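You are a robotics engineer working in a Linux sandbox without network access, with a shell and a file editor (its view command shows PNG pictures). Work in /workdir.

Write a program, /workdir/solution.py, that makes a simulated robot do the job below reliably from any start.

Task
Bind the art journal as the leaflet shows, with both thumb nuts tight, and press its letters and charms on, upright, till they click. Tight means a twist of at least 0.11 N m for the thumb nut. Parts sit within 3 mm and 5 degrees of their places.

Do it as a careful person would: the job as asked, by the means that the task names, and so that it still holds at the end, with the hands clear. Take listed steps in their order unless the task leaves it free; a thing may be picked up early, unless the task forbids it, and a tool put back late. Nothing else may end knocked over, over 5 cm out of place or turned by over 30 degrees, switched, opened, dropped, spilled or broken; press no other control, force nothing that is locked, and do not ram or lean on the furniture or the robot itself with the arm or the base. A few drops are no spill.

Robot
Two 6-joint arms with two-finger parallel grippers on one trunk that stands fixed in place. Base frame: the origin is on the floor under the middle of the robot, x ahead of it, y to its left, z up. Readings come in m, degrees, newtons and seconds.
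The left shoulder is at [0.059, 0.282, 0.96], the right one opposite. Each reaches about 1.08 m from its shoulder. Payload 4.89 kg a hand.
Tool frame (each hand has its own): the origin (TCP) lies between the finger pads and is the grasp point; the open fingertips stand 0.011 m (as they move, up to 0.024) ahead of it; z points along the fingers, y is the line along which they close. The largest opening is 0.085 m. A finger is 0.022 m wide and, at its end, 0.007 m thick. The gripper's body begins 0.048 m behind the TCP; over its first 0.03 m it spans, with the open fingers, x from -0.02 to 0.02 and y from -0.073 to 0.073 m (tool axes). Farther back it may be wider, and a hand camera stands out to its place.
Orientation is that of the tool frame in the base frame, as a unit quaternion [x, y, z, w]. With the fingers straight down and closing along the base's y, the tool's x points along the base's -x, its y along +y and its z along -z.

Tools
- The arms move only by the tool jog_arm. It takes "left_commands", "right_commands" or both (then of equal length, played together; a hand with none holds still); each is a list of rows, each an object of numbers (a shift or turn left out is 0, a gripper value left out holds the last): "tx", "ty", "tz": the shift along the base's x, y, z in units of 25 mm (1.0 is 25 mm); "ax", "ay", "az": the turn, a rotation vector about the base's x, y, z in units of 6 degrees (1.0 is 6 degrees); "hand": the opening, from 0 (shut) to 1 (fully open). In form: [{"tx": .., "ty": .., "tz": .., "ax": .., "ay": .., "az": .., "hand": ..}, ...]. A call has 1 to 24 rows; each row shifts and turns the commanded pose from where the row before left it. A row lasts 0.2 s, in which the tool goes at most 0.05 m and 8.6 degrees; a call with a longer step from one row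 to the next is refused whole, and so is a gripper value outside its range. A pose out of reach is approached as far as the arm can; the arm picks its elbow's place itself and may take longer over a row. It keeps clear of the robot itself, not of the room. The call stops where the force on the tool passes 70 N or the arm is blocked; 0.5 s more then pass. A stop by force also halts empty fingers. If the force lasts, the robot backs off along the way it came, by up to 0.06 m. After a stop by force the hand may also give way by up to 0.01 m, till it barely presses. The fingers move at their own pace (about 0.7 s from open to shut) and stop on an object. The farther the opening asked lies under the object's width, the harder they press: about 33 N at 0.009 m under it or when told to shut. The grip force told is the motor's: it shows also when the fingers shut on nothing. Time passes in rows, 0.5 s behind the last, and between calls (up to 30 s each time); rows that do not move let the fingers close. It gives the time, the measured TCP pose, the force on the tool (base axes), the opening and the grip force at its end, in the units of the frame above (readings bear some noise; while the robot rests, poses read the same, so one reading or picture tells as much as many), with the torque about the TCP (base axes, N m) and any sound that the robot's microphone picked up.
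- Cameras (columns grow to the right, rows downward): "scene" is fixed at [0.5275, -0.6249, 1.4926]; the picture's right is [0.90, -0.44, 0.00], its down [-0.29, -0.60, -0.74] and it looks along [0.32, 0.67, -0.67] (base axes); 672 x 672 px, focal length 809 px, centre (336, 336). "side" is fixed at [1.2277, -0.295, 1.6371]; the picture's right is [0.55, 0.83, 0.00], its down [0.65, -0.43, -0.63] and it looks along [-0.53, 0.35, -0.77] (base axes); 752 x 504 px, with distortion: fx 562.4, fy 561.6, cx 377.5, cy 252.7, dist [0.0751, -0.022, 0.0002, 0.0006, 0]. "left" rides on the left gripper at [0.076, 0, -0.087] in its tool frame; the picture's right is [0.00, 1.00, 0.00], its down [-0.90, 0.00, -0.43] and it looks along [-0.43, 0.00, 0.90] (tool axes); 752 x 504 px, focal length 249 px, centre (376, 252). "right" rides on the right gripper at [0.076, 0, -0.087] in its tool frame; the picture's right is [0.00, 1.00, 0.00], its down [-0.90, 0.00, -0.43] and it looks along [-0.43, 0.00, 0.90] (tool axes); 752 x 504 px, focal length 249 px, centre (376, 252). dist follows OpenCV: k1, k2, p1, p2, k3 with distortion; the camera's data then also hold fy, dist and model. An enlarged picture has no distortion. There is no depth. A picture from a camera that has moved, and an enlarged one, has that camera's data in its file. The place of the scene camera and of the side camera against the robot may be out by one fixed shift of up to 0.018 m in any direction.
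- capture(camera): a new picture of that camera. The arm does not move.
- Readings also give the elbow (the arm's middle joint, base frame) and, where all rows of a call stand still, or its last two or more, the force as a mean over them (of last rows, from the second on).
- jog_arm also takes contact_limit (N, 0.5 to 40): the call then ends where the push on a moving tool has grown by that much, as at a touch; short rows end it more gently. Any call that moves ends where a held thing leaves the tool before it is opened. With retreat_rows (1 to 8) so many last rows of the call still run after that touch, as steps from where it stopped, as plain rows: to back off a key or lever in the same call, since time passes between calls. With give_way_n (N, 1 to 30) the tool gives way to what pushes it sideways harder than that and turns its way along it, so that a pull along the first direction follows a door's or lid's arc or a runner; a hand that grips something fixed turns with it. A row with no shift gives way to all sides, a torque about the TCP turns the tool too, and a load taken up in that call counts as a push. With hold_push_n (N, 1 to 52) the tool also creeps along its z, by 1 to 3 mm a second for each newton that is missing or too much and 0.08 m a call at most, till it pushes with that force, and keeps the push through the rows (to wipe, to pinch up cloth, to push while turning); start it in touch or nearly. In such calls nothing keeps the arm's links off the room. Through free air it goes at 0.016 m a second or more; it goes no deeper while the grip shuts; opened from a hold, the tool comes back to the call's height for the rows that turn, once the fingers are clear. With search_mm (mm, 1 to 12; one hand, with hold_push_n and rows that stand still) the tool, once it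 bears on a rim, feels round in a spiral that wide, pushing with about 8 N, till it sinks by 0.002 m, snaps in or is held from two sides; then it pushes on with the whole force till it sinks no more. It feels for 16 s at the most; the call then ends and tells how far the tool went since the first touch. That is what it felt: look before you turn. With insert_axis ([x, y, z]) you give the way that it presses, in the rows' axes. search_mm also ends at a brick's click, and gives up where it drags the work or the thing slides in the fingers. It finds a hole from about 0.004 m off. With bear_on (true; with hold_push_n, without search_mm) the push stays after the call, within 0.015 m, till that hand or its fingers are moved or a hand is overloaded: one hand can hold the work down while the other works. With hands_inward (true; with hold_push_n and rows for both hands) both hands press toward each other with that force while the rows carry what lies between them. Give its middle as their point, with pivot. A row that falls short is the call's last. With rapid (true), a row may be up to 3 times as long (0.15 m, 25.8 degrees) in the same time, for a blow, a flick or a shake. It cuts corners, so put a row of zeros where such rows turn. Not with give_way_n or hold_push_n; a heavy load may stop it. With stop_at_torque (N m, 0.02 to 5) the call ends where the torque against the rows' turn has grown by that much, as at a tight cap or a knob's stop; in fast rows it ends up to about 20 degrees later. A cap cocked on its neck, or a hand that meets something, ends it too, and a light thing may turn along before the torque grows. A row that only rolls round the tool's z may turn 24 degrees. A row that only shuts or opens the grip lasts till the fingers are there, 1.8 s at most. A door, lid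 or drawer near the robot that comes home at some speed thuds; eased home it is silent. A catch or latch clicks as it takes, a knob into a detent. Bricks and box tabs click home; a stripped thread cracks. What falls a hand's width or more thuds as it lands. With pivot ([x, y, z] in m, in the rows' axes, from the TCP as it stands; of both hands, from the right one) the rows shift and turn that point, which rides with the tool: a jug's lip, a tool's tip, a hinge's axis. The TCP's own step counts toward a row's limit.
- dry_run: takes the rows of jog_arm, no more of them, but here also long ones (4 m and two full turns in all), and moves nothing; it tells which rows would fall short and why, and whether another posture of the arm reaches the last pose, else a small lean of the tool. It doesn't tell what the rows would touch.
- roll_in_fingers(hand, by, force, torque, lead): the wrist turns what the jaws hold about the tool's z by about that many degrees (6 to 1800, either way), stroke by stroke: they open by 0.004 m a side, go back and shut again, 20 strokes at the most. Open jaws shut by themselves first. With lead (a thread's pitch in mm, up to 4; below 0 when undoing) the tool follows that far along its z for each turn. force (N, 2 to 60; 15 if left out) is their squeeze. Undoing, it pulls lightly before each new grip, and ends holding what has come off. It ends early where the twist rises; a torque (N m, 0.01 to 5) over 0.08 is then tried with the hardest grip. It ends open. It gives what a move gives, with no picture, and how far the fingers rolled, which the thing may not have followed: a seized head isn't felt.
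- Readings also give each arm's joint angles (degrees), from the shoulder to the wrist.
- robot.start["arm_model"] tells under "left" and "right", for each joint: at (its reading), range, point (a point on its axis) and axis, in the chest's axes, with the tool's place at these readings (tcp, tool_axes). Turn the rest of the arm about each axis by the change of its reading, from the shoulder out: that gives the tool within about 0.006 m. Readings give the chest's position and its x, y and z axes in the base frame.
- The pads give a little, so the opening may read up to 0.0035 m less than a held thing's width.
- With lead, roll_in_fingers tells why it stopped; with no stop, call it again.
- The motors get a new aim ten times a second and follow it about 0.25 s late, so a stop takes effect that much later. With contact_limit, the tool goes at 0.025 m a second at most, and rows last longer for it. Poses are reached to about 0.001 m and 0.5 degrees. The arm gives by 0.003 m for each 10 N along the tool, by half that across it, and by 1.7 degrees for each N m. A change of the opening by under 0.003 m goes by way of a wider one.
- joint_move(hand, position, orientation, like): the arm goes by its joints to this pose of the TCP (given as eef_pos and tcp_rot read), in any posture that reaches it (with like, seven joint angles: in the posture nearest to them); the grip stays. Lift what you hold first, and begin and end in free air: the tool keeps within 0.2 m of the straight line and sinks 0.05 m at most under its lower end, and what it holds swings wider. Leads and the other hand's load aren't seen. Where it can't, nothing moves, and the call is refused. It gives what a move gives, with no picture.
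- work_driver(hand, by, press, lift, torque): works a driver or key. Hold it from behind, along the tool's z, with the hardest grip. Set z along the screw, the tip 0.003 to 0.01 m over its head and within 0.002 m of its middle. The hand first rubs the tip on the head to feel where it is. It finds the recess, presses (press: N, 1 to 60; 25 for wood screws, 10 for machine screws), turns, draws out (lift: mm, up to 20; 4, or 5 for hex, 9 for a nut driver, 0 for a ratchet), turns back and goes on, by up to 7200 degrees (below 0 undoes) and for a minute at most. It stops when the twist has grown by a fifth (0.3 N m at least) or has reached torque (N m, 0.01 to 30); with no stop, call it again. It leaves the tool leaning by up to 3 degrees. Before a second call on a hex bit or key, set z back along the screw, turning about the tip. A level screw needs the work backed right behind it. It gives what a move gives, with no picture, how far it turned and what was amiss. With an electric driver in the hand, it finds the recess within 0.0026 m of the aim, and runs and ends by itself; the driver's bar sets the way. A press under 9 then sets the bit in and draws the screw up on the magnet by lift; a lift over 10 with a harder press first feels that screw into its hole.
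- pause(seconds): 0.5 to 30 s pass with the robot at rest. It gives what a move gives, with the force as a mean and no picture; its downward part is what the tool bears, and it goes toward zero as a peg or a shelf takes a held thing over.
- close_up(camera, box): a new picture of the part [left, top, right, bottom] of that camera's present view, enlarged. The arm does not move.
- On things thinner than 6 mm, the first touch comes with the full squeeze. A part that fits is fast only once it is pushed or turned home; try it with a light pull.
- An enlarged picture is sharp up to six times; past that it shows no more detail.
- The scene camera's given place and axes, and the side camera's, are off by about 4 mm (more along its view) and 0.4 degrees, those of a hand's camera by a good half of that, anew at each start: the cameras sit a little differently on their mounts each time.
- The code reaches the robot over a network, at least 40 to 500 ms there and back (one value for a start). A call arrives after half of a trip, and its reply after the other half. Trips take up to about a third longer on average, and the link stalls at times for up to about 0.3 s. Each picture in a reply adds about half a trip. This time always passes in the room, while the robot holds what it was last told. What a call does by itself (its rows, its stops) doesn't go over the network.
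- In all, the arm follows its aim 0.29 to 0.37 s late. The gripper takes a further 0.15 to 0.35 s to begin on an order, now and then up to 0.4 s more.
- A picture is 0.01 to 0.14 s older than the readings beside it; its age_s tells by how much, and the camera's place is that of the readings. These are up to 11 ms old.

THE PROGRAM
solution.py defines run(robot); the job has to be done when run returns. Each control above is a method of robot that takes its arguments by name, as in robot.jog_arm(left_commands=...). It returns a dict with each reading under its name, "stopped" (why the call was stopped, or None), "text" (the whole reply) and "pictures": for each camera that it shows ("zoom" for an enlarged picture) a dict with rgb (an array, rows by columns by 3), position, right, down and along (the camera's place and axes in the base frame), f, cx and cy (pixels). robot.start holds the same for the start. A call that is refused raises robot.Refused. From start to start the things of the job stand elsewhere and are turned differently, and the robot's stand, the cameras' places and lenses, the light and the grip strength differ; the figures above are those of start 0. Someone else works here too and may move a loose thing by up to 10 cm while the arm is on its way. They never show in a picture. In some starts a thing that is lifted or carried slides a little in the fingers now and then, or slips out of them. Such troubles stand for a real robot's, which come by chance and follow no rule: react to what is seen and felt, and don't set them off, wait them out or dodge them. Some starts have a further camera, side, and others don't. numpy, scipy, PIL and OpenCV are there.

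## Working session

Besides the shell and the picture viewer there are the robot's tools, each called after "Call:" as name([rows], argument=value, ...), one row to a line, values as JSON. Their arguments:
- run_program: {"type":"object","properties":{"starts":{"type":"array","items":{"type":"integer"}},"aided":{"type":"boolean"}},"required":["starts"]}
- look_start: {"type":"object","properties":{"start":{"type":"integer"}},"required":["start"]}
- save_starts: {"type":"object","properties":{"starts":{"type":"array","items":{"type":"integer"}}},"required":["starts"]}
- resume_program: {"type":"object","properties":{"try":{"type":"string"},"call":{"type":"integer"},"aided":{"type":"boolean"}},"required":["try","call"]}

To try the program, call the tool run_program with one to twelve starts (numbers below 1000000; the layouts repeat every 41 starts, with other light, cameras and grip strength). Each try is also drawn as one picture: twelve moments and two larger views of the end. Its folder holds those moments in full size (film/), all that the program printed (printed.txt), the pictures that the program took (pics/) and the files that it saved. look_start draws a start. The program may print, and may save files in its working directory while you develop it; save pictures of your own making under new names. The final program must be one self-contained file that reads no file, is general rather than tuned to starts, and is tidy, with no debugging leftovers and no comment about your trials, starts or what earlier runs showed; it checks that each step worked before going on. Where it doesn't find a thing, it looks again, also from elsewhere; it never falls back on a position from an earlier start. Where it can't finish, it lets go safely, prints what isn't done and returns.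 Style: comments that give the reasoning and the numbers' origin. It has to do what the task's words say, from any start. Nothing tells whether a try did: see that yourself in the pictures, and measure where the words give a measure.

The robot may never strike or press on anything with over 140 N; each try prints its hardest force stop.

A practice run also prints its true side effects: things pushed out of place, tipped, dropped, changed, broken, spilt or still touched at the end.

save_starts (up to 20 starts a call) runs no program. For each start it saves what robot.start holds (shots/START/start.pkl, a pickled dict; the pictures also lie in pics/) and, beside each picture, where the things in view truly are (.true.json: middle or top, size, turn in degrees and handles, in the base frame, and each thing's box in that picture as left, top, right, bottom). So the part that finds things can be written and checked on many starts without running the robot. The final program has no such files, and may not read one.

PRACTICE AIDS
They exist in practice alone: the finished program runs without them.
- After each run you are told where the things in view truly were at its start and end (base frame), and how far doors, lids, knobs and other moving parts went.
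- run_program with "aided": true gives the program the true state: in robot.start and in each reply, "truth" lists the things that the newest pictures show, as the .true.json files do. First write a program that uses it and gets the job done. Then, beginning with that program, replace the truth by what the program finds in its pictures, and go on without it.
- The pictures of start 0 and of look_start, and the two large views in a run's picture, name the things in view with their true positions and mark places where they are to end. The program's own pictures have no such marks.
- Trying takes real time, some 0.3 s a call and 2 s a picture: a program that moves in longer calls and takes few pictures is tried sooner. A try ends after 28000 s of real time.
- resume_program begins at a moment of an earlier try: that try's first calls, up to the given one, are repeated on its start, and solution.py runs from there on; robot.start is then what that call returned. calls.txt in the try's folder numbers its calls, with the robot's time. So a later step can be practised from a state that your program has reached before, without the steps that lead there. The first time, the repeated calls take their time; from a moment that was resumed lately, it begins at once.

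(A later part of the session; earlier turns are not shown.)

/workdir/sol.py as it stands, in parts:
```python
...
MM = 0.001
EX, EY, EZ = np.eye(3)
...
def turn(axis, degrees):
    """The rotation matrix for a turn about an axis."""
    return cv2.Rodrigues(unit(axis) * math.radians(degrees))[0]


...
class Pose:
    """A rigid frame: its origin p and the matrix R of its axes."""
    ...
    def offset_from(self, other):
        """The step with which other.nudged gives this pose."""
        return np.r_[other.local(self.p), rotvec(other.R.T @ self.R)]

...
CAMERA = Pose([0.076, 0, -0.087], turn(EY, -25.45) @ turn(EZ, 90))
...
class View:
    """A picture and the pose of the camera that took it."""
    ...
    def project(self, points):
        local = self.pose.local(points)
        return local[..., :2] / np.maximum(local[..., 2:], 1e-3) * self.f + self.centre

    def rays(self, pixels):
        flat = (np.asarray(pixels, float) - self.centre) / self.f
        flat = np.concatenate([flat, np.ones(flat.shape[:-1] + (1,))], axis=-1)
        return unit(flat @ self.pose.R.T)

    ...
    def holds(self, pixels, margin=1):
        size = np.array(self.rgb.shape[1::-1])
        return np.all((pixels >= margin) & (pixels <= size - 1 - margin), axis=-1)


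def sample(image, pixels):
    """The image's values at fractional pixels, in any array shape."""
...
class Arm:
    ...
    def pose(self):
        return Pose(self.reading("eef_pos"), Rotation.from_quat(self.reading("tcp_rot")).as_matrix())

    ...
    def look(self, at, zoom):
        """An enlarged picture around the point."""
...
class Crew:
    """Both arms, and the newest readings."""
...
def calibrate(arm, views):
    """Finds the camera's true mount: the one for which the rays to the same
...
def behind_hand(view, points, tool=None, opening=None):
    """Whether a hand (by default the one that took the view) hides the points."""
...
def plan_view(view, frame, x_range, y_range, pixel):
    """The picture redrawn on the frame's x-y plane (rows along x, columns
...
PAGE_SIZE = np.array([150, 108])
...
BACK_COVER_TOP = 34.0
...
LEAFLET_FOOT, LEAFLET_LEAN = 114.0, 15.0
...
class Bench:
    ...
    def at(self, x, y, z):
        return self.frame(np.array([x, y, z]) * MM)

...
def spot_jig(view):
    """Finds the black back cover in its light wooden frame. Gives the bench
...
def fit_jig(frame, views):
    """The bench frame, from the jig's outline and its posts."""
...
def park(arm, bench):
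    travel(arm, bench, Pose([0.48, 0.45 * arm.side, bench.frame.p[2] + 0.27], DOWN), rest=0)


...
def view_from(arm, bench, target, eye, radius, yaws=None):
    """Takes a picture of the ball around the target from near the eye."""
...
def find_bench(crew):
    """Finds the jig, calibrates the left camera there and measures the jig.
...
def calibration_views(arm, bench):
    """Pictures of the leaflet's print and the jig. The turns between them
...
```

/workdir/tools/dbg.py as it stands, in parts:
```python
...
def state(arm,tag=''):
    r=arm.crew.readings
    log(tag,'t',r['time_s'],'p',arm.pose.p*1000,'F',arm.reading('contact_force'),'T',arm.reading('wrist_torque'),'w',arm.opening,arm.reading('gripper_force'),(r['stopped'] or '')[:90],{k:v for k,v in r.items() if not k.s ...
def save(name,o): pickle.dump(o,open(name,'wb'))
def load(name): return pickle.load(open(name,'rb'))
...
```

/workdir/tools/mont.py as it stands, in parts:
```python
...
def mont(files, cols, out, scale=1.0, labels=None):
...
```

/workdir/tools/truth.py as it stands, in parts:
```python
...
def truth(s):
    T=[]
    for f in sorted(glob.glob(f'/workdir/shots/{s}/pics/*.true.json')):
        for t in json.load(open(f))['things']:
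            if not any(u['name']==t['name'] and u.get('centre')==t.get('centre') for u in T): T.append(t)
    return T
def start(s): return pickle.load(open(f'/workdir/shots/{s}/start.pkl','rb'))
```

```bash
cd /workdir; cat src/40_bench.py src/50_motion.py tools/dbg.py tools/mont.py tools/truth.py tools/build.py exp/geo.py; ls exp runs
```

```text
# ======================================================================
# The bench: the mat with its jig, rack and rails, and the leaflet
# ======================================================================
# All sizes are in mm, measured in calibrated pictures. The bench frame has
# its origin on the mat under the journal's middle; x points to the journal's
# head and y to its spine.

PAGE_SIZE = np.array([150, 108])
POSTS = np.array([(-40, 44), (40, 44)])
POST_TIP = 83.5
BACK_COVER_TOP = 34.0
TABLE_TOP = -9.0
TABLE_FRONT = -126.0
MAT_SIZE = np.array([208, 820])
SLOTS = -159.0 - 45 * np.arange(6)
LEAFLET_FOOT, LEAFLET_LEAN = 114.0, 15.0

JIG_EDGES = Edges().prism(rectangle(*PAGE_SIZE), 30, BACK_COVER_TOP, 4, creases=False)
JIG_EDGES.prism(rectangle(160, 118), 0, 30, 6, creases=False)
for post in POSTS:
    JIG_EDGES.prism(ellipse(5, 5, 16) + post, 38, 72, 1.5, creases=False)


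class Bench:
    """Where the bench stands, and the solids that stand on it now."""

    def __init__(self, frame):
        self.frame = frame
        self.stack_top = BACK_COVER_TOP
        self.filled_slots = set(range(len(SLOTS)))
        self.loose = []

    def at(self, x, y, z):
        return self.frame(np.array([x, y, z]) * MM)

    def place_of(self, point):
        return self.frame.local(point) / MM

    def box(self, x, y, z, name):
        """A box from its three ranges."""
        ranges = np.array([x, y, z], float) * MM
        return Box(self.frame @ Pose(ranges.mean(1)), ranges[:, 1] - ranges[:, 0], name)

    def ground(self):
        return [self.box((TABLE_FRONT, 600), (-450, 1000), (-45, TABLE_TOP), "table"),
                self.box(*np.outer(MAT_SIZE / 2, (-1, 1)), (-20, 0), "mat")]

    def jig(self):
        return [self.box((-80, 80), (-59, 59), (0, 30), "jig"),
                self.box((-75, 75), (-54, 54), (30, self.stack_top), "stack")] + [
            self.box((x - 2.5, x + 2.5), (y - 2.5, y + 2.5), (30, POST_TIP), "post") for x, y in POSTS]

    def fixtures(self):
        lean = turn(EY, LEAFLET_LEAN)
        leaflet = self.frame @ Pose(np.array([LEAFLET_FOOT, -35, TABLE_TOP]) * MM, lean) @ Pose([0.03, 0, 0.145])
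        solids = [Box(leaflet, [0.06, 0.425, 0.30], "leaflet")]
        solids += [self.box((-100, 100), (y - 4, y + 4), (0, 8), "rail") for y in (265, 385)]
        solids += [self.box((x - 4, x + 4), (92, 120), (0, 8), "rest") for x in (-60, 60)]
        solids += [self.box((-62, 62), (y - 7, y + 9), (0, 24), "slot") for y in SLOTS]
        solids += [self.box((-75, 75), (SLOTS[k] - 3, SLOTS[k] + 6), (0, 108), "page") for k in self.filled_slots]
        return solids + self.jig()

    def solids(self, without=None):
        return self.ground() + self.fixtures() + [part.box() for part in self.loose if part is not without]

    def covers(self, view, points):
        """Whether a fixed thing hides the points in the view."""
        return np.any([solid.hides(view.pose.p, points) for solid in self.fixtures()], axis=0)


def spot_jig(view):
    """Finds the black back cover in its light wooden frame. Gives the bench
    frame, to within a centimetre or two, or None."""
    pixel, best = 3 * MM, (0.55, None)
    grid = np.stack(np.meshgrid(*[np.arange(-32, 33) * pixel / MM] * 2, indexing="ij"), axis=-1)
    for height in np.arange(0.70, 0.96, 0.02):
        if view.pose.p[2] < height + 0.2:
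            continue
        image, points = plan_view(view, Pose([0, 0, height]), (0.45, 1.2), (-0.5, 0.6), pixel)
        light = np.log(image.astype(np.float32).mean(2) + 20)
        for yaw in range(-30, 31, 5):
            outside = (np.abs(grid @ turn(EZ, yaw)[:2, :2]) - PAGE_SIZE / 2).max(2)
            pattern = np.select([outside < 0, outside < 6], [0.0, 1.2], 0.9).astype(np.float32)
            match = cv2.matchTemplate(light, pattern, cv2.TM_CCOEFF_NORMED)
            row, column = np.unravel_index(np.argmax(match), match.shape)
            if match[row, column] > best[0]:
                best = match[row, column], Pose(points[row + 32, column + 32] - EZ * BACK_COVER_TOP * MM, turn(EZ, yaw))
    return best[1]


def fit_jig(frame, views):
    """The bench frame, from the jig's outline and its posts."""
    for reaches in ((16, 12, 8, 6, 4, 3), (2, 1.5, 1, 0.7, 0.7)):
        solids = Bench(frame).jig()[:2]
        fit = fit_edges(JIG_EDGES, frame, views, reaches, (30, 30, 30, 0.01, 0.01, 10),
                        lambda view, points: np.any([s.hides(view.pose.p, points, 4 * MM) for s in solids], axis=0)
                        if reaches[0] < 3 else np.zeros(len(points), bool))
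        frame = fit.pose
    return fit
# ======================================================================
# Getting about
# ======================================================================

def path_between(arm, a, b, spacing=0.012):
    """The poses that Arm.move passes from a to b."""
    (lean0, yaw0), (lean1, yaw1) = arm.unwound(a), arm.unwound(b)
    swing = math.hypot(math.radians(yaw1 - yaw0), np.linalg.norm(lean1 - lean0))
    count = math.ceil((np.linalg.norm(b.p - a.p) + 0.1 * swing) / spacing) + 1
    return [Pose(a.p + part * (b.p - a.p),
                 cv2.Rodrigues(lean0 + part * (lean1 - lean0))[0] @ hand_axes(yaw0 + part * (yaw1 - yaw0)))
            for part in np.linspace(0, 1, count + 1)]


def route(arm, bench, goal, spheres, without=None):
    """Waypoints to the goal: straight if that is clear, else over the top."""
    start, solids = arm.pose, bench.solids(without)
    ends = clearance(spheres, [start, goal], solids)
    wanted = min(0.015, ends.min() - 0.5 * MM)
    best = (-np.inf, None)
    for height in (None, 0.11, 0.14, 0.17, 0.21, 0.26):
        for back in (0, 0.03, 0.08) if height else (0,):
            ways = [[goal]]
            if height:
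                over = [pose.shifted(EZ * max(0, bench.frame.p[2] + height - pose.p[2]) - back * bench.frame.R[:, 0])
                        for pose in (start, goal)]
                ways = [[over[0], goal], [over[1], goal], over + [goal]]
            for way in ways:
                poses = [p for a, b in zip([start] + way, way) for p in path_between(arm, a, b)]
                if min(arm.slack(pose) for pose in poses[2:] + [goal]) < 0.002:
                    continue
                # The margin grows with the distance from either end.
                away = np.min([[np.linalg.norm(p.p - end.p) for p in poses] for end in (start, goal)], axis=0)
                spare = (clearance(spheres, poses, solids) - np.minimum(0.015, wanted + 0.15 * away)).min()
                if spare >= 0:
                    return way
                best = max(best, (spare, way), key=lambda choice: choice[0])
    if best[0] + wanted < -1 * MM:
        raise Trouble(f"the {arm.name} arm finds no clear way")
    return best[1]


def travel(arm, bench, goal, opening=None, load=None, without=None, rest=1):
    """Goes to the pose by a clear way; load is what the hand holds, as
    spheres in the tool frame."""
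    openings = {round(o / MM) for o in (arm.opening, opening) if o is not None}
    spheres = np.vstack([hand_spheres(o) for o in openings] + ([] if load is None else [load]))
    return arm.move(*route(arm, bench, goal, spheres, without), opening=opening, rest=rest)


def park(arm, bench):
    travel(arm, bench, Pose([0.48, 0.45 * arm.side, bench.frame.p[2] + 0.27], DOWN), rest=0)


def vantage(arm, bench, target, eye, radius, yaws=None):
    """A tool pose from which the camera, at the eye or as near to it as the
    arm can get, sees the ball around the target past the open fingers."""
    solids, spheres = bench.solids(), hand_spheres(85)
    _, yaw_now = arm.unwound(arm.pose)
    home = unit((arm.shoulder - eye) * (1, 1, 0))
    for retreat in np.arange(0, 0.3, 0.02):
        spot, options = eye + home * retreat, []
        size = math.degrees(math.asin(min(0.6, radius / np.linalg.norm(target - spot))))
        for yaw, pitch in itertools.product(yaws or range(-120, 121, 15), range(-20, 51, 5)):
            axes = hand_axes(yaw, pitch)
            tool = Pose(spot - axes @ CAMERA.p, axes)
            x, y, z = (tool @ CAMERA).local(target)
            # The picture reaches 45 degrees up and 56 aside; the fingers come
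            # in 7 degrees under its middle.
            up, aside = math.degrees(math.atan2(-y, z)), math.degrees(math.atan2(abs(x), z))
            excess = max(0, up + size - 43) + max(0, size - 7 - up) + max(0, aside + size - 50)
            if excess < max(3, 2 * size - 44) and arm.slack(tool) > 0.012:
                options.append((8 * excess + 0.3 * abs(yaw - yaw_now) + 0.3 * abs(yaw) + 0.5 * abs(pitch - 5) + aside, tool))
        for _, tool in sorted(options, key=lambda option: option[0])[:40]:
            if clearance(spheres, [tool], solids)[0] > 0.02:
                return tool
    return None


def view_from(arm, bench, target, eye, radius, yaws=None):
    """Takes a picture of the ball around the target from near the eye."""
    tool = vantage(arm, bench, target, eye, radius, yaws)
    if tool is None:
        return None
    travel(arm, bench, tool, opening=FULL_OPENING)
    depth = (tool @ CAMERA).local(target)[2]
    slant = np.linalg.norm(target - tool(CAMERA.p)) / depth
    return arm.look(target, float(np.clip(depth / (radius * slant), 1.5, 6)))


def find_bench(crew):
    """Finds the jig, calibrates the left camera there and measures the jig.
    Gives the bench and the pictures of it."""
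    arm, other = crew.left, crew.right
    height = max(other.pose.p[2], 1.1)
    other.move(Pose([0.48, -0.45, height], DOWN))
    for x, y, pitch in ((0.6, 0.08, 10), (0.55, 0.25, 20), (0.55, -0.05, 20), (0.66, 0.1, 0), (0.45, 0.1, 15)):
        arm.move(Pose([x, y, 1.13], hand_axes(0, pitch)), opening=FULL_OPENING, rest=1)
        frame = spot_jig(arm.look(arm.pose([-0.03, 0, 0.3]), 1.2))
        if frame is None:
            continue
        bench = Bench(frame)
        views = calibration_views(arm, bench)
        if calibrate(arm, views):
            fit = fit_jig(frame, views)
            if fit.support > 0.4:
                return Bench(fit.pose), views
    raise Trouble("the jig was not found")


def calibration_views(arm, bench):
    """Pictures of the leaflet's print and the jig. The turns between them
    show the mount's sideways error, the tilts its error along the view."""
    target, views = bench.at(70, 0, 45), []
    for yaw, pitch, distance in ((0, 10, 0.32), (-65, 5, 0.3), (-30, 45, 0.3), (-10, 20, 0.24), (45, 15, 0.3), (-15, -10, 0.3)):
        for extra in range(0, 40, 4):
            axes = hand_axes(yaw * arm.side, pitch + extra)
            eye = target - distance * axes @ unit([-0.45, 0, 0.89]) - extra * 1.5 * MM * bench.frame.R[:, 0]
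            tool = Pose(eye - axes @ CAMERA.p, axes)
            if arm.slack(tool) > 0.015 and clearance(hand_spheres(85), [tool], bench.solids())[0] > 0.025:
                travel(arm, bench, tool, opening=FULL_OPENING)
                views.append(arm.look(target, 1.8))
                break
    return views
import pickle,numpy as np,cv2,time,os
np.set_printoptions(suppress=True,linewidth=200,precision=2)
def log(*a):
    with open('log.txt','a') as f: print(*a,file=f)
def state(arm,tag=''):
    r=arm.crew.readings
    log(tag,'t',r['time_s'],'p',arm.pose.p*1000,'F',arm.reading('contact_force'),'T',arm.reading('wrist_torque'),'w',arm.opening,arm.reading('gripper_force'),(r['stopped'] or '')[:90],{k:v for k,v in r.items() if not k.startswith(('left','right','chest','time','text','stopped','pictures','truth'))})
def save(name,o): pickle.dump(o,open(name,'wb'))
def load(name): return pickle.load(open(name,'rb'))
def ortho(v,frame,xr,yr,res,grid=None):
    """picture as seen from above in frame: up=+x, left=+y; ranges in mm"""
    from sol import sample
    xs=np.arange(xr[1],xr[0],-res)-res/2; ys=np.arange(yr[1],yr[0],-res)-res/2
    P=np.stack([*np.meshgrid(xs,ys,indexing='ij'),np.zeros((len(xs),len(ys)))],-1)*1e-3
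    px=v.project(frame(P)); im=sample(v.rgb,px)[...,::-1].copy(); im[~v.holds(px)]=0
    if grid:
        o=im.copy()
        for x in range(int(np.ceil(xr[0]/grid)*grid),int(xr[1]),grid):
            r=int((xr[1]-x)/res); cv2.line(o,(0,r),(im.shape[1],r),(255,0,255),1)
        for y in range(int(np.ceil(yr[0]/grid)*grid),int(yr[1]),grid):
            c=int((yr[1]-y)/res); cv2.line(o,(c,0),(c,im.shape[0]),(255,0,255),1)
        im=cv2.addWeighted(im,.7,o,.3,0)
        for x in range(int(np.ceil(xr[0]/grid)*grid),int(xr[1]),grid): cv2.putText(im,str(x),(0,int((xr[1]-x)/res)+4),0,.4,(0,0,255),1)
        for y in range(int(np.ceil(yr[0]/grid)*grid),int(yr[1]),grid): cv2.putText(im,str(y),(int((yr[1]-y)/res)-10,12),0,.4,(0,0,255),1)
    return im
def tri(pairs,O=(0,0,0)):
    from sol import meeting_point
    p,m=meeting_point(np.array([v.pose.p for v,_ in pairs]),np.array([v.rays(px) for v,px in pairs]))
    return ((p-O)*1000).round(1).tolist(),round(m*1000,2)
def draw(v,edges,pose,im=None,col=(0,255,0),k=1):
    if im is None: im=cv2.resize(v.rgb[...,::-1],None,fx=k,fy=k,interpolation=cv2.INTER_CUBIC)
    p,_=edges.facing(pose.local(v.pose.p))
    for u in (v.project(pose(p))+.5)*k-.5:
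        if abs(u).max()<5000: cv2.circle(im,tuple((u*16).astype(int).tolist()),12,col,-1,cv2.LINE_AA,4)
    return im
import sys, cv2, numpy as np
def mont(files, cols, out, scale=1.0, labels=None):
    ims=[cv2.imread(f) if isinstance(f,str) else f for f in files]
    ims=[cv2.resize(i,None,fx=scale,fy=scale,interpolation=cv2.INTER_AREA if scale<1 else cv2.INTER_CUBIC) for i in ims]
    h=max(i.shape[0] for i in ims); w=max(i.shape[1] for i in ims)
    rows=(len(ims)+cols-1)//cols
    M=np.zeros((rows*h,cols*w,3),np.uint8)
    for k,i in enumerate(ims):
        i=i.copy()
        if labels: cv2.putText(i,str(labels[k]),(5,20),0,0.6,(0,255,255),2)
        M[k//cols*h:k//cols*h+i.shape[0],k%cols*w:k%cols*w+i.shape[1]]=i
    cv2.imwrite(out,M)
if __name__=='__main__':
    out,cols,scale=sys.argv[1],int(sys.argv[2]),float(sys.argv[3])
    fs=sys.argv[4:]
    mont(fs,cols,out,scale,[f.split('/')[-1][:-4] for f in fs])
import json,glob,pickle,numpy as np
def truth(s):
    T=[]
    for f in sorted(glob.glob(f'/workdir/shots/{s}/pics/*.true.json')):
        for t in json.load(open(f))['things']:
            if not any(u['name']==t['name'] and u.get('centre')==t.get('centre') for u in T): T.append(t)
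    return T
def start(s): return pickle.load(open(f'/workdir/shots/{s}/start.pkl','rb'))
import sys,glob
src=[open(f).read().rstrip('\n') for f in sorted(glob.glob('/workdir/src/*.py'))]
text='\n\n\n'.join(src)+'\n'
open('/workdir/sol.py','w').write(text)
if len(sys.argv)>1:
    text="import sys; sys.path.insert(0,'/workdir'); sys.path.insert(0,'/workdir/tools')\nfrom sol import *\nfrom dbg import *\n"+open(sys.argv[1]).read()
open('/workdir/solution.py','w').write(text)
def run(robot):
    c=Crew(robot); O=np.array([0.708,0,0]); L,R=c.left,c.right; V={}
    def look(arm,P,dist,yaw,pitch,zoom):
        ax=hand_axes(yaw,pitch); d=unit(ax@[-0.45,0,0.89])
        t=Pose(P-dist*d-ax@CAMERA.p,ax)
        arm.move(t,rest=2); state(arm,'slack %.3f'%arm.slack(t)); log(arm.reading('joint angles'),(arm.pose.p-t.p)*1000)
        return arm.look(P,zoom)
    R.move(Pose([0.5,-0.4,1.1],DOWN))
    T=O+[0.09,0.06,0.83]
    V['cal']=[look(L,T,d,y,p,1.8) for y,p,d in ((0,10,.3),(-60,0,.3),(-20,40,.3),(40,10,.3),(-10,-10,.3),(-10,15,.22))]
    log(calibrate(L,V['cal']),L.mount.offset_from(CAMERA)*1000)
    V['top']=[look(L,O+[0,y,0.79],.3,0,-15,1.8) for y in (-0.3,-0.15,0.06,0.25,0.42)]
    V['jig']=[look(L,O+[0,0.06,0.82],.22,y,p,2.2) for y,p in ((0,-20),(0,35),(-70,25))]
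    V['bits']=[look(L,O+[0.06,0.25,0.8],.16,y,p,3) for y,p in ((0,-20),(-30,25))]
    V['bits']+=[look(L,O+[-0.07,0.25,0.8],.16,y,p,3) for y,p in ((0,-20),(0,25))]
    L.move(Pose([0.6,0.3,1.1],DOWN))
    # the cover, from its near edge
    ax=hand_axes(0,80); P=O+[-0.075,-0.143,0.872]
    R.move(Pose(P-ax[:,2]*0.1+[0,0,0.1],ax),Pose(P-ax[:,2]*0.06,ax),opening=0.022,rest=1); state(R)
    R.move(Pose(P-ax[:,2]*0.008,ax),limit=4,step=0.01); state(R)
    R.grip(0); state(R)
    R.move(R.pose.shifted([0,0,0.03]),step=0.01,limit=10); state(R)
    R.move(R.pose.shifted([0,0,0.11])); state(R)
    t=Pose(O+[-0.083,0.03,0.93],turn(EX,90)@ax)
    R.move(Pose(t.p+[0,0,0.09],t.R),t,rest=2); state(R,'slack %.3f'%R.slack(t)); log(R.reading('joint angles'))
    V['tool']=R.pose
    V['cover']=[look(L,O+[0,0.06,0.93],.22,y,p,2) for y,p in ((-90,-10),(-90,25),(-50,0))]
    V['mount']=L.mount
    save('V.pkl',V)
exp:
geo.py

runs:
004_start4
005_start4
006_start4
007_start4
008_start4
009_start4
010_start4
011_start4
012_start4
```

View /workdir/start0/pics/000_scene.png

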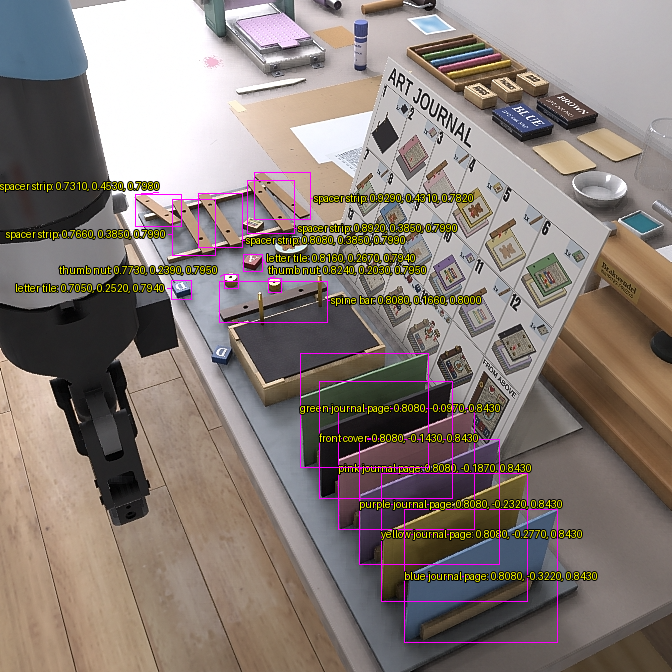

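```bash
cd /workdir; python3 - <<'E'
import re
s=open('src/40_bench.py').read()
a=s.index('def spot_jig'); b=s.index('def fit_jig')
s=s[:a]+'''def spot_jig(view):
    """Finds the black back cover in its light wooden frame. Gives the bench
    frame, to within a centimetre or two, or None."""
    pixel, best = 3 * MM, (0.55, None)
    grid = np.stack(np.meshgrid(*[np.arange(-32, 33) * pixel / MM] * 2, indexing="ij"), axis=-1)
    shown = np.mgrid[:view.rgb.shape[0]:4, :view.rgb.shape[1]:4].T[..., ::-1].swapaxes(0, 1)
    fingers = behind_hand(view, view.pose.p + view.rays(shown))
    fingers = cv2.dilate(cv2.resize(fingers.astype(np.uint8), view.rgb.shape[1::-1]), np.ones((25, 25)))
    for height in np.arange(0.70, 0.96, 0.02):
        if view.pose.p[2] < height + 0.2:
            continue
        image, points = plan_view(view, Pose([0, 0, height]), (0.45, 1.2), (-0.5, 0.6), pixel)
        pixels = view.project(points)
        unseen = ~view.holds(pixels) | (sample(fingers, pixels) > 0)
        light = np.log(image.astype(np.float32).mean(2) + 20)
        light[unseen] = np.median(light[~unseen])
        for yaw in range(-30, 31, 5):
            outside = (np.abs(grid @ turn(EZ, yaw)[:2, :2]) - PAGE_SIZE / 2).max(2)
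            pattern = np.select([outside < 0, outside < 6], [0.0, 1.2], 0.9).astype(np.float32)
            match = cv2.matchTemplate(light, pattern, cv2.TM_CCOEFF_NORMED)
            row, column = np.unravel_index(np.argmax(match), match.shape)
            if match[row, column] > best[0]:
                best = match[row, column], Pose(points[row + 32, column + 32] - EZ * BACK_COVER_TOP * MM, turn(EZ, yaw))
    return best[1]


'''+s[b:]
s=s.replace("LEAFLET_FOOT, LEAFLET_LEAN = 114.0, 15.0","LEAFLET_FOOT, LEAFLET_LEAN = 114.5, 16.0")
open('src/40_bench.py','w').write(s)
E
python3 tools/build.py
cat > /tmp/t.py <<'E'
import sys; sys.path[:0]=['/workdir','/workdir/tools']
from sol import *; from dbg import *; from truth import *
import time
for s in range(0,41,2):
    st=start(s); g=[t for t in truth(s) if t['name'].startswith('green')][0]; K=np.array([g['centre'][0],g['centre'][1]+.157,.789]) if 'centre' in g else None
    if K is None: print(g); break
    out=[]
    for n in ('left','right'):
        v=View(st['pictures'][n]); v.tool=Pose(st[n+'_eef_pos'],Rotation.from_quat(st[n+'_tcp_rot']).as_matrix()); v.opening=.085
        t=time.time(); f=spot_jig(v)
        out.append(None if f is None else (((f.p-K)*1000).round().tolist(),round(f.yaw)))
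    print(s,K,out,round(time.time()-t,1))
V=load('geo.pkl'); print([v.rgb.shape for v in V['top']])
E
python3 /tmp/t.py
```

```text
0 [0.81 0.06 0.79] [([-208.0, -299.0, -63.0], 0), ([-22.0, -344.0, -3.0], 0)] 0.5
2 [0.76 0.11 0.79] [([-188.0, -349.0, -123.0], 0), ([-212.0, -472.0, 57.0], 5)] 0.5
4 [0.71 0.06 0.79] [([-12.0, 7.0, 17.0], 0), ([330.0, -287.0, -63.0], 5)] 0.5
6 [0.76 0.06 0.79] [([-212.0, -314.0, -63.0], 5), ([-212.0, -458.0, 117.0], 5)] 0.6
8 [0.71 0.06 0.79] [None, ([-147.0, -461.0, 97.0], 0)] 0.5
10 [ 0.71 -0.04  0.79] [([0.0, -1.0, -3.0], 0), ([-9.0, -364.0, -3.0], -10)] 0.7
12 [0.76 0.06 0.79] [([-212.0, -329.0, -63.0], 5), ([13.0, -356.0, -43.0], 0)] 0.5
14 [0.81 0.16 0.79] [([-256.0, -195.0, 37.0], 5), ([-247.0, -528.0, 57.0], 10)] 0.5
16 [ 0.76 -0.04  0.79] [([-212.0, -304.0, -43.0], 0), ([-2.0, -4.0, -3.0], 0)] 0.6
18 [0.91 0.01 0.79] [([133.0, -27.0, -103.0], 0), ([7.0, -348.0, -43.0], 0)] 0.5
20 [0.71 0.11 0.79] [([81.0, -4.0, -83.0], 0), ([-12.0, -10.0, 17.0], 0)] 0.5
22 [0.71 0.01 0.79] [None, None] 0.5
24 [ 0.86 -0.04  0.79] [([-207.0, -313.0, -63.0], -25), ([228.0, -301.0, 17.0], 0)] 0.6
26 [0.86 0.01 0.79] [([-249.0, 444.0, 37.0], 0), ([-285.0, 180.0, -123.0], 30)] 0.6
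28 [0.86 0.11 0.79] [([147.0, -34.0, -123.0], 0), ([-255.0, -514.0, 117.0], 25)] 0.6
30 [0.76 0.06 0.79] [([-2.0, 1.0, -3.0], 0), ([-65.0, -68.0, 57.0], 25)] 0.5
32 [0.76 0.06 0.79] [([-212.0, -335.0, -83.0], -5), ([-8.0, -14.0, 17.0], 0)] 0.6
34 [0.86 0.11 0.79] [([-231.0, -232.0, -23.0], 5), ([-246.0, -490.0, 57.0], 10)] 0.5
36 [0.76 0.11 0.79] [([-5.0, -4.0, -3.0], 0), ([337.0, -247.0, -63.0], 15)] 0.6
38 [0.76 0.11 0.79] [([148.0, -28.0, -123.0], 0), ([1.0, -4.0, -3.0], 0)] 0.4
40 [0.86 0.06 0.79] [([-225.0, -248.0, -23.0], 0), None] 0.5
[(504, 752, 3), (504, 752, 3), (504, 752, 3), (504, 752, 3), (504, 752, 3)]
```

```bash
cd /workdir; cat > /tmp/t.py <<'E'
import sys; sys.path[:0]=['/workdir','/workdir/tools']
from sol import *; from dbg import *; from truth import *; from mont import mont
ims=[]
for s in (0,2,14,18):
    st=start(s); n='left'
    v=View(st['pictures'][n]); v.tool=Pose(st[n+'_eef_pos'],Rotation.from_quat(st[n+'_tcp_rot']).as_matrix()); v.opening=.085
    shown = np.mgrid[:504:4, :752:4].T[..., ::-1].swapaxes(0, 1)
    f = behind_hand(v, v.pose.p + v.rays(shown))
    f=cv2.resize(f.astype(np.uint8),(752,504))
    im=v.rgb[...,::-1].copy(); im[f>0,2]=200
    ims.append(im)
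mont(ims,2,'view/a.png',0.8)
E
python3 /tmp/t.py
```

```text
(no output)
```

View /workdir/view/a.png

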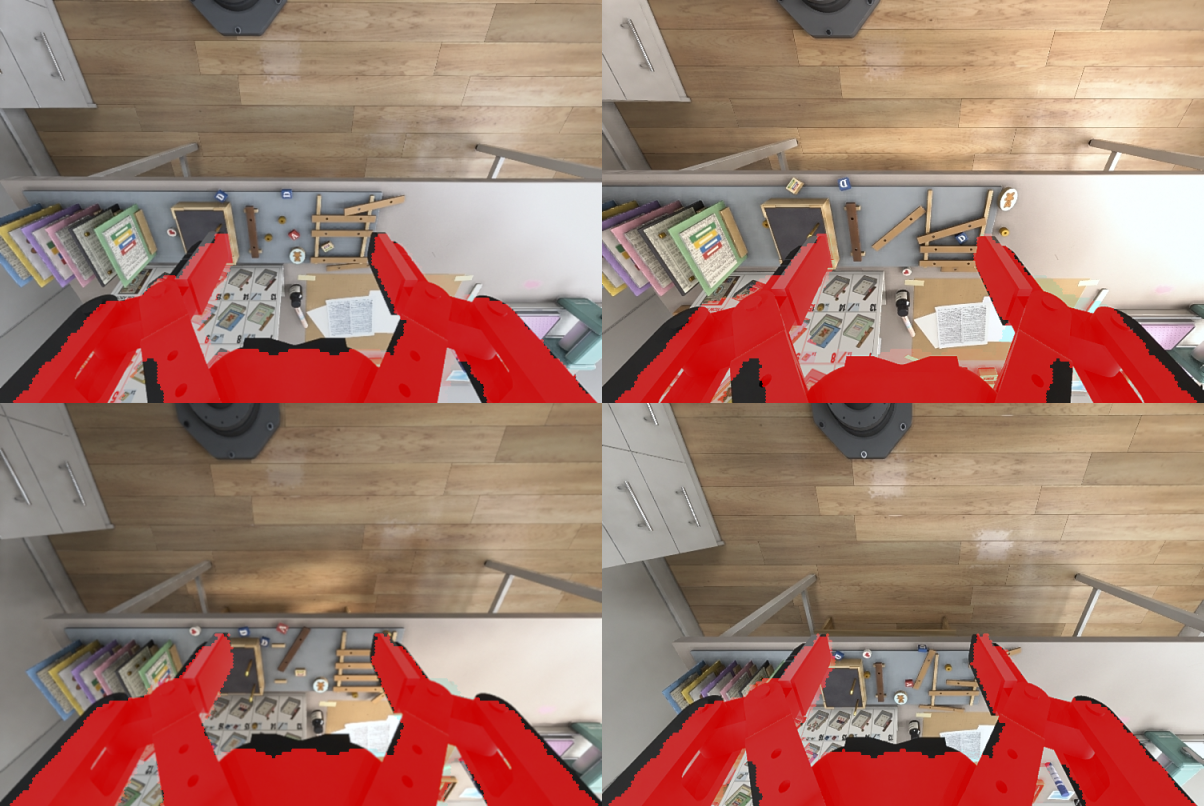

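```bash
cd /workdir; python3 - <<'E'
s=open('src/50_motion.py').read()
s=s.replace('''((0.6, 0.08, 10), (0.55, 0.25, 20), (0.55, -0.05, 20), (0.66, 0.1, 0), (0.45, 0.1, 15))''','''((0.6, 0.08, 25), (0.6, 0.25, 30), (0.6, -0.05, 30), (0.7, 0.1, 15), (0.48, 0.1, 25))''')
s=s.replace("arm.look(arm.pose([-0.03, 0, 0.3]), 1.2)","arm.look(arm.pose([0.03, 0, 0.3]), 1.6)")
open('src/50_motion.py','w').write(s)
E
cat > exp/survey.py <<'E'
import sol,time
def run(robot):
    t0=time.time()
    c=Crew(robot); L,R=c.left,c.right; V={'spot':[]}
    g=[t for t in robot.start['truth'] if t['name'].startswith('green')][0]
    K=np.array([g['centre'][0],g['centre'][1]+.157,.789])
    real=sol.spot_jig
    def spy(v):
        V['spot'].append(v); f=real(v)
        log('spot',None if f is None else ((f.p-K)*1000,f.yaw))
        return Pose(K) if f is None or np.linalg.norm(f.p-K)>.04 else f
    sol.spot_jig=spy
    bench,V['cal']=find_bench(c)
    log('bench',(bench.frame.p-K)*1000,bench.frame.yaw,len(V['cal']),L.mount.offset_from(CAMERA)*1000,c.readings['time_s'])
    V['frame']=bench.frame; V['K']=K; V['survey']=[]
    for x,y in ((-30,-100),(-110,20),(-10,130),(-110,240),(-10,350),(-110,460)):
        v=view_from(L,bench,bench.at(0,y,0),bench.at(x,y,270),0.14,yaws=[-30,-15,0,15,30])
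        state(L,'survey'); V['survey'].append(v)
    park(L,bench)
    V['rcal']=calibration_views(R,bench)
    log('right',len(V['rcal']),calibrate(R,V['rcal']),R.mount.offset_from(CAMERA)*1000)
    f=fit_jig(bench.frame,V['rcal']); log('jig by right',(f.pose.p-K)*1000,f.pose.yaw,f.support)
    V['rack']=[view_from(R,bench,bench.at(0,-270,70),bench.at(-200,y,270),0.16,yaws=[-30,-15,0,15,30]) for y in (-190,-340)]
    state(R,'end'); log('real',time.time()-t0)
    save('V.pkl',V)
E
python3 tools/build.py exp/survey.py
```

```text
(no output)
```

Call:
run_program(starts=[0,18,21,22], aided=true)

```text
start 0: the program ran to its end; ended at 73 s after 44 calls; force stops 0; side effects: none; picture: runs/013_start0/film.png
truly, at the start (base frame, m): pink journal page middle [0.808, -0.187, 0.843], turned 90.0 degrees; spacer strip middle [0.731, 0.453, 0.798], turned -173.0 degrees; yellow journal page middle [0.808, -0.277, 0.843], turned 90.0 degrees; spacer strip middle [0.766, 0.385, 0.799], turned 0.0 degrees; green journal page middle [0.808, -0.097, 0.843], turned 90.0 degrees; spacer strip middle [0.808, 0.385, 0.799], turned 0.0 degrees; blue journal page middle [0.808, -0.322, 0.843], turned 90.0 degrees; spacer strip middle [0.929, 0.431, 0.782], turned -173.0 degrees; purple journal page middle [0.808, -0.232, 0.843], turned 90.0 degrees; spacer strip middle [0.892, 0.385, 0.799], turned 0.0 degrees; front cover middle [0.808, -0.143, 0.843], turned 90.0 degrees; spine bar middle [0.808, 0.166, 0.8], turned -90.0 degrees; thumb nut middle [0.773, 0.239, 0.795], turned 22.0 degrees; thumb nut middle [0.824, 0.203, 0.795], turned 124.0 degrees; letter tile middle [0.705, 0.252, 0.794], turned -179.0 degrees; letter tile middle [0.816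, 0.267, 0.794], turned 130.0 degrees
truly, at the end (base frame, m): pink journal page middle [0.808, -0.187, 0.843], turned 90.0 degrees; spacer strip middle [0.731, 0.453, 0.798], turned -173.0 degrees; yellow journal page middle [0.808, -0.277, 0.843], turned 90.0 degrees; spacer strip middle [0.766, 0.385, 0.799], turned 0.0 degrees; green journal page middle [0.808, -0.097, 0.843], turned 90.0 degrees; spacer strip middle [0.808, 0.385, 0.799], turned 0.0 degrees; blue journal page middle [0.808, -0.322, 0.843], turned 90.0 degrees; spacer strip middle [0.929, 0.431, 0.782], turned -173.0 degrees; purple journal page middle [0.808, -0.232, 0.843], turned 90.0 degrees; spacer strip middle [0.892, 0.385, 0.799], turned 0.0 degrees; front cover middle [0.808, -0.143, 0.843], turned 90.0 degrees; spine bar middle [0.808, 0.166, 0.8], turned -90.0 degrees; thumb nut middle [0.773, 0.239, 0.795], turned 22.0 degrees; thumb nut middle [0.824, 0.203, 0.795], turned 124.0 degrees; letter tile middle [0.705, 0.252, 0.794], turned -179.0 degrees; letter tile middle [0.816, 0.267, 0.794], turned 130.0 degrees

start 18: the program ran to its end; ended at 60 s after 40 calls; force stops 0; side effects: none; picture: runs/013_start18/film.png
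truly, at the start (base frame, m): pink journal page middle [0.908, -0.237, 0.843], turned 90.0 degrees; spacer strip middle [0.821, 0.434, 0.794], turned -166.0 degrees; yellow journal page middle [0.908, -0.327, 0.843], turned 90.0 degrees; spacer strip middle [0.869, 0.242, 0.791], turned -107.0 degrees; green journal page middle [0.908, -0.147, 0.843], turned 90.0 degrees; spacer strip middle [0.913, 0.385, 0.798], turned -179.0 degrees; blue journal page middle [0.908, -0.372, 0.843], turned 90.0 degrees; spacer strip middle [0.95, 0.335, 0.799], turned 0.0 degrees; purple journal page middle [0.908, -0.282, 0.843], turned 90.0 degrees; spacer strip middle [1.034, 0.308, 0.787], turned 169.0 degrees; front cover middle [0.908, -0.193, 0.843], turned 90.0 degrees; spine bar middle [0.908, 0.116, 0.8], turned -90.0 degrees; thumb nut middle [0.882, 0.08, 0.795], turned 27.0 degrees; thumb nut middle [0.855, 0.31, 0.795], turned -45.0 degrees; letter tile middle [0.792, 0.235, 0.79], turned 5.0 degrees; letter tile middle [0.915, 0.201, 0.794], turned 5.0 degrees
truly, at the end (base frame, m): pink journal page middle [0.908, -0.237, 0.843], turned 90.0 degrees; spacer strip middle [0.821, 0.434, 0.794], turned -166.0 degrees; yellow journal page middle [0.908, -0.327, 0.843], turned 90.0 degrees; spacer strip middle [0.869, 0.242, 0.791], turned -107.0 degrees; green journal page middle [0.908, -0.147, 0.843], turned 90.0 degrees; spacer strip middle [0.913, 0.385, 0.798], turned -179.0 degrees; blue journal page middle [0.908, -0.372, 0.843], turned 90.0 degrees; spacer strip middle [0.95, 0.335, 0.799], turned 0.0 degrees; purple journal page middle [0.908, -0.282, 0.843], turned 90.0 degrees; spacer strip middle [1.034, 0.308, 0.787], turned 169.0 degrees; front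 cover middle [0.908, -0.193, 0.843], turned 90.0 degrees; spine bar middle [0.908, 0.116, 0.8], turned -90.0 degrees; thumb nut middle [0.882, 0.08, 0.795], turned 27.0 degrees; thumb nut middle [0.855, 0.31, 0.795], turned -45.0 degrees; letter tile middle [0.792, 0.235, 0.79], turned 5.0 degrees; letter tile middle [0.915, 0.201, 0.794], turned 5.0 degrees

start 21: the program ran to its end; ended at 61 s after 42 calls; force stops 0; side effects: none; picture: runs/013_start21/film.png
truly, at the start (base frame, m): pink journal page middle [0.858, -0.287, 0.843], turned 90.0 degrees; spacer strip middle [0.833, 0.34, 0.799], turned 43.0 degrees; yellow journal page middle [0.858, -0.377, 0.843], turned 90.0 degrees; spacer strip middle [0.778, 0.113, 0.791], turned -175.0 degrees; green journal page middle [0.858, -0.197, 0.843], turned 90.0 degrees; spacer strip middle [0.913, 0.388, 0.788], turned -70.0 degrees; blue journal page middle [0.858, -0.422, 0.843], turned 90.0 degrees; spacer strip middle [0.836, 0.193, 0.797], turned -170.0 degrees; purple journal page middle [0.858, -0.332, 0.843], turned 90.0 degrees; spacer strip middle [0.942, 0.285, 0.799], turned 0.0 degrees; front cover middle [0.858, -0.243, 0.843], turned 90.0 degrees; spine bar middle [0.876, -0.139, 0.792], turned 102.0 degrees; thumb nut middle [0.908, 0.032, 0.795], turned 179.0 degrees; thumb nut middle [0.835, 0.066, 0.795], turned -72.0 degrees; letter tile middle [0.975, 0.252, 0.785], turned -3.0 degrees; letter tile middle [0.948, 0.041, 0.794], turned -1.0 degrees
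truly, at the end (base frame, m): pink journal page middle [0.858, -0.287, 0.843], turned 90.0 degrees; spacer strip middle [0.833, 0.34, 0.799], turned 43.0 degrees; yellow journal page middle [0.858, -0.377, 0.843], turned 90.0 degrees; spacer strip middle [0.778, 0.113, 0.791], turned -175.0 degrees; green journal page middle [0.858, -0.197, 0.843], turned 90.0 degrees; spacer strip middle [0.913, 0.388, 0.788], turned -70.0 degrees; blue journal page middle [0.858, -0.422, 0.843], turned 90.0 degrees; spacer strip middle [0.836, 0.193, 0.797], turned -170.0 degrees; purple journal page middle [0.858, -0.332, 0.843], turned 90.0 degrees; spacer strip middle [0.942, 0.285, 0.799], turned 0.0 degrees; front cover middle [0.858, -0.243, 0.843], turned 90.0 degrees; spine bar middle [0.876, -0.139, 0.792], turned 102.0 degrees; thumb nut middle [0.908, 0.032, 0.795], turned 179.0 degrees; thumb nut middle [0.835, 0.066, 0.795], turned -72.0 degrees; letter tile middle [0.975, 0.252, 0.785], turned -3.0 degrees; letter tile middle [0.948, 0.041, 0.794], turned -1.0 degrees

start 22: the program ran to its end; ended at 66 s after 44 calls; force stops 0; side effects: none; picture: runs/013_start22/film.png
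truly, at the start (base frame, m): pink journal page middle [0.708, -0.237, 0.843], turned 90.0 degrees; spacer strip middle [0.634, 0.281, 0.799], turned -1.0 degrees; yellow journal page middle [0.708, -0.327, 0.843], turned 90.0 degrees; spacer strip middle [0.772, 0.248, 0.797], turned 0.0 degrees; green journal page middle [0.708, -0.147, 0.843], turned 90.0 degrees; spacer strip middle [0.708, 0.335, 0.799], turned 0.0 degrees; blue journal page middle [0.708, -0.372, 0.843], turned 90.0 degrees; spacer strip middle [0.831, 0.362, 0.786], turned 9.0 degrees; purple journal page middle [0.708, -0.282, 0.843], turned 90.0 degrees; spacer strip middle [0.792, 0.335, 0.799], turned 0.0 degrees; front cover middle [0.708, -0.193, 0.843], turned 90.0 degrees; spine bar middle [0.8, -0.035, 0.792], turned 0.0 degrees; thumb nut middle [0.591, 0.218, 0.786], turned -9.0 degrees; thumb nut middle [0.739, -0.113, 0.795], turned -45.0 degrees; letter tile middle [0.622, 0.379, 0.794], turned 1.0 degrees; letter tile middle [0.68, 0.17, 0.794], turned -90.0 degrees
truly, at the end (base frame, m): pink journal page middle [0.708, -0.237, 0.843], turned 90.0 degrees; spacer strip middle [0.634, 0.281, 0.799], turned -1.0 degrees; yellow journal page middle [0.708, -0.327, 0.843], turned 90.0 degrees; spacer strip middle [0.772, 0.248, 0.797], turned 0.0 degrees; green journal page middle [0.708, -0.147, 0.843], turned 90.0 degrees; spacer strip middle [0.708, 0.335, 0.799], turned 0.0 degrees; blue journal page middle [0.708, -0.372, 0.843], turned 90.0 degrees; spacer strip middle [0.831, 0.362, 0.786], turned 9.0 degrees; purple journal page middle [0.708, -0.282, 0.843], turned 90.0 degrees; spacer strip middle [0.792, 0.335, 0.799], turned 0.0 degrees; front cover middle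 [0.708, -0.193, 0.843], turned 90.0 degrees; spine bar middle [0.8, -0.035, 0.792], turned 0.0 degrees; thumb nut middle [0.591, 0.218, 0.786], turned -9.0 degrees; thumb nut middle [0.739, -0.113, 0.795], turned -45.0 degrees; letter tile middle [0.622, 0.379, 0.794], turned 1.0 degrees; letter tile middle [0.68, 0.17, 0.794], turned -90.0 degrees
```

```bash
cd /workdir; for d in runs/013_*; do echo $d; grep -v '^survey' $d/log.txt | cut -c1-200; ls -la --time-style=full-iso $d | awk '{print $5,$7,$9}' | tr '\n' ';'; echo; done
```

```text
runs/013_start0
spot (array([-1., -2., -3.]), 0.0)
bench [ 0.51 -0.51 -1.43] -0.022064340345983893 6 [ 1.66  1.03  4.41 -0.74  0.49 -3.34] 23.7
right 6 True [ 3.5  -2.38  0.1   1.65  2.13  5.49]
jig by right [ 0.15 -0.4   0.15] -0.04609906528581478 0.6382090449333191
end t 72.7 p [ 718.1 -280.4 1019.9] F [-0.7, 0.7, 0.3] T [0.0, -0.03, 0.0] w 0.0852 0.1  {}
real 84.64903378486633
  ;4096 21:01:36.258163122 .;4096 21:00:02.662159174 ..;78469504 21:01:28.562162797 V.pkl;799 00:00:00.000000000 calls.txt;4096 21:01:36.230163121 film;1422639 00:00:00.000000000 film.png;924 21:01:28.492644605 log.txt;4096 21:01:28.469939349 pics;0 21:00:03.010586173 printed.txt;1454 21:00:02.444129968 solution.py;
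runs/013_start18
spot (array([-2.,  0., -3.]), 0.0)
bench [ 0.12 -0.31 -0.58] 0.025319857335938837 5 [ 2.38  1.34  1.53 -0.06 -3.87  0.99] 18.1
right 5 True [-0.13  0.51  2.59 -1.21 -1.54 -3.07]
jig by right [ 0.09  0.22 -0.32] 0.030655846025183644 0.5848707556724548
end t 59.4 p [ 818.6 -330.7 1020.5] F [0.7, 0.8, 1.0] T [-0.01, 0.02, 0.01] w 0.0853 0.0  {}
real 74.49791121482849
  ;4096 21:01:24.206162614 .;4096 21:00:02.662159174 ..;67097860 21:01:16.570162292 V.pkl;725 00:00:00.000000000 calls.txt;4096 21:01:24.186162613 film;1242738 00:00:00.000000000 film.png;928 21:01:16.459311048 log.txt;4096 21:01:16.430723958 pics;0 21:00:01.016133187 printed.txt;1454 21:00:00.442078276 solution.py;
runs/013_start21
spot (array([ -66., -235.,   17.]), -29.999999999999996)
bench [ 0.3  -0.28 -0.11] 0.0022893477096216372 5 [ 2.63 -0.43  1.33 -1.08  4.4   1.82] 16.5
right 6 True [-1.8   0.7  -0.31  3.86  0.92  2.77]
jig by right [ 0.16 -0.34  0.54] -0.08234953967098395 0.6802886128425598
end t 60.6 p [ 768.3 -380.7 1021.1] F [0.1, -0.5, -0.7] T [-0.01, -0.03, -0.03] w 0.0856 0.0  {}
real 75.9274914264679
  ;4096 21:01:27.610162757 .;4096 21:00:02.662159174 ..;72783682 21:01:19.594162419 V.pkl;762 00:00:00.000000000 calls.txt;4096 21:01:27.590162756 film;1375302 00:00:00.000000000 film.png;961 21:01:19.542960514 log.txt;4096 21:01:19.526092292 pics;0 21:00:02.754815551 printed.txt;1454 21:00:02.124318090 solution.py;
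runs/013_start22
spot None
bench [-0.24 -0.27 -0.79] 0.07252118312262336 6 [-1.43 -2.92 -1.12  3.76  2.25 -1.35] 20.9
right 6 True [ 1.07  1.28  1.72  2.25  2.7  -0.47]
jig by right [-0.16  0.08 -0.15] -0.04243188126573819 0.7669256329536438
end t 65.9 p [ 617.7 -330.5 1021.8] F [-0.4, -0.5, -0.1] T [-0.03, 0.01, 0.0] w 0.0854 0.0  {}
real 82.04739999771118
  ;4096 21:01:33.914163023 .;4096 21:00:02.662159174 ..;78469504 21:01:26.030162691 V.pkl;797 00:00:00.000000000 calls.txt;4096 21:01:33.902163023 film;1233708 00:00:00.000000000 film.png;904 21:01:25.978526577 log.txt;4096 21:01:25.961502465 pics;0 21:00:03.253265317 printed.txt;1454 21:00:02.670359560 solution.py;
```

```bash
cd /workdir; df -h . | tail -1; cat > /tmp/t.py <<'E'
import sys; sys.path[:0]=['/workdir','/workdir/tools']
from sol import *; from dbg import *; from truth import *; from mont import mont
ims=[]
for s in (21,22):
    V=load(f'runs/013_start{s}/V.pkl')
    ims+= [V['spot'][0].rgb[...,::-1]]+[v.rgb[...,::-1] for v in V['survey'][:4]]+[V['rack'][0].rgb[...,::-1]]
mont(ims,3,'view/a.png',0.65)
E
python3 /tmp/t.py
```

```text
/dev/vda        252G  2.3G   79G   3% /
```

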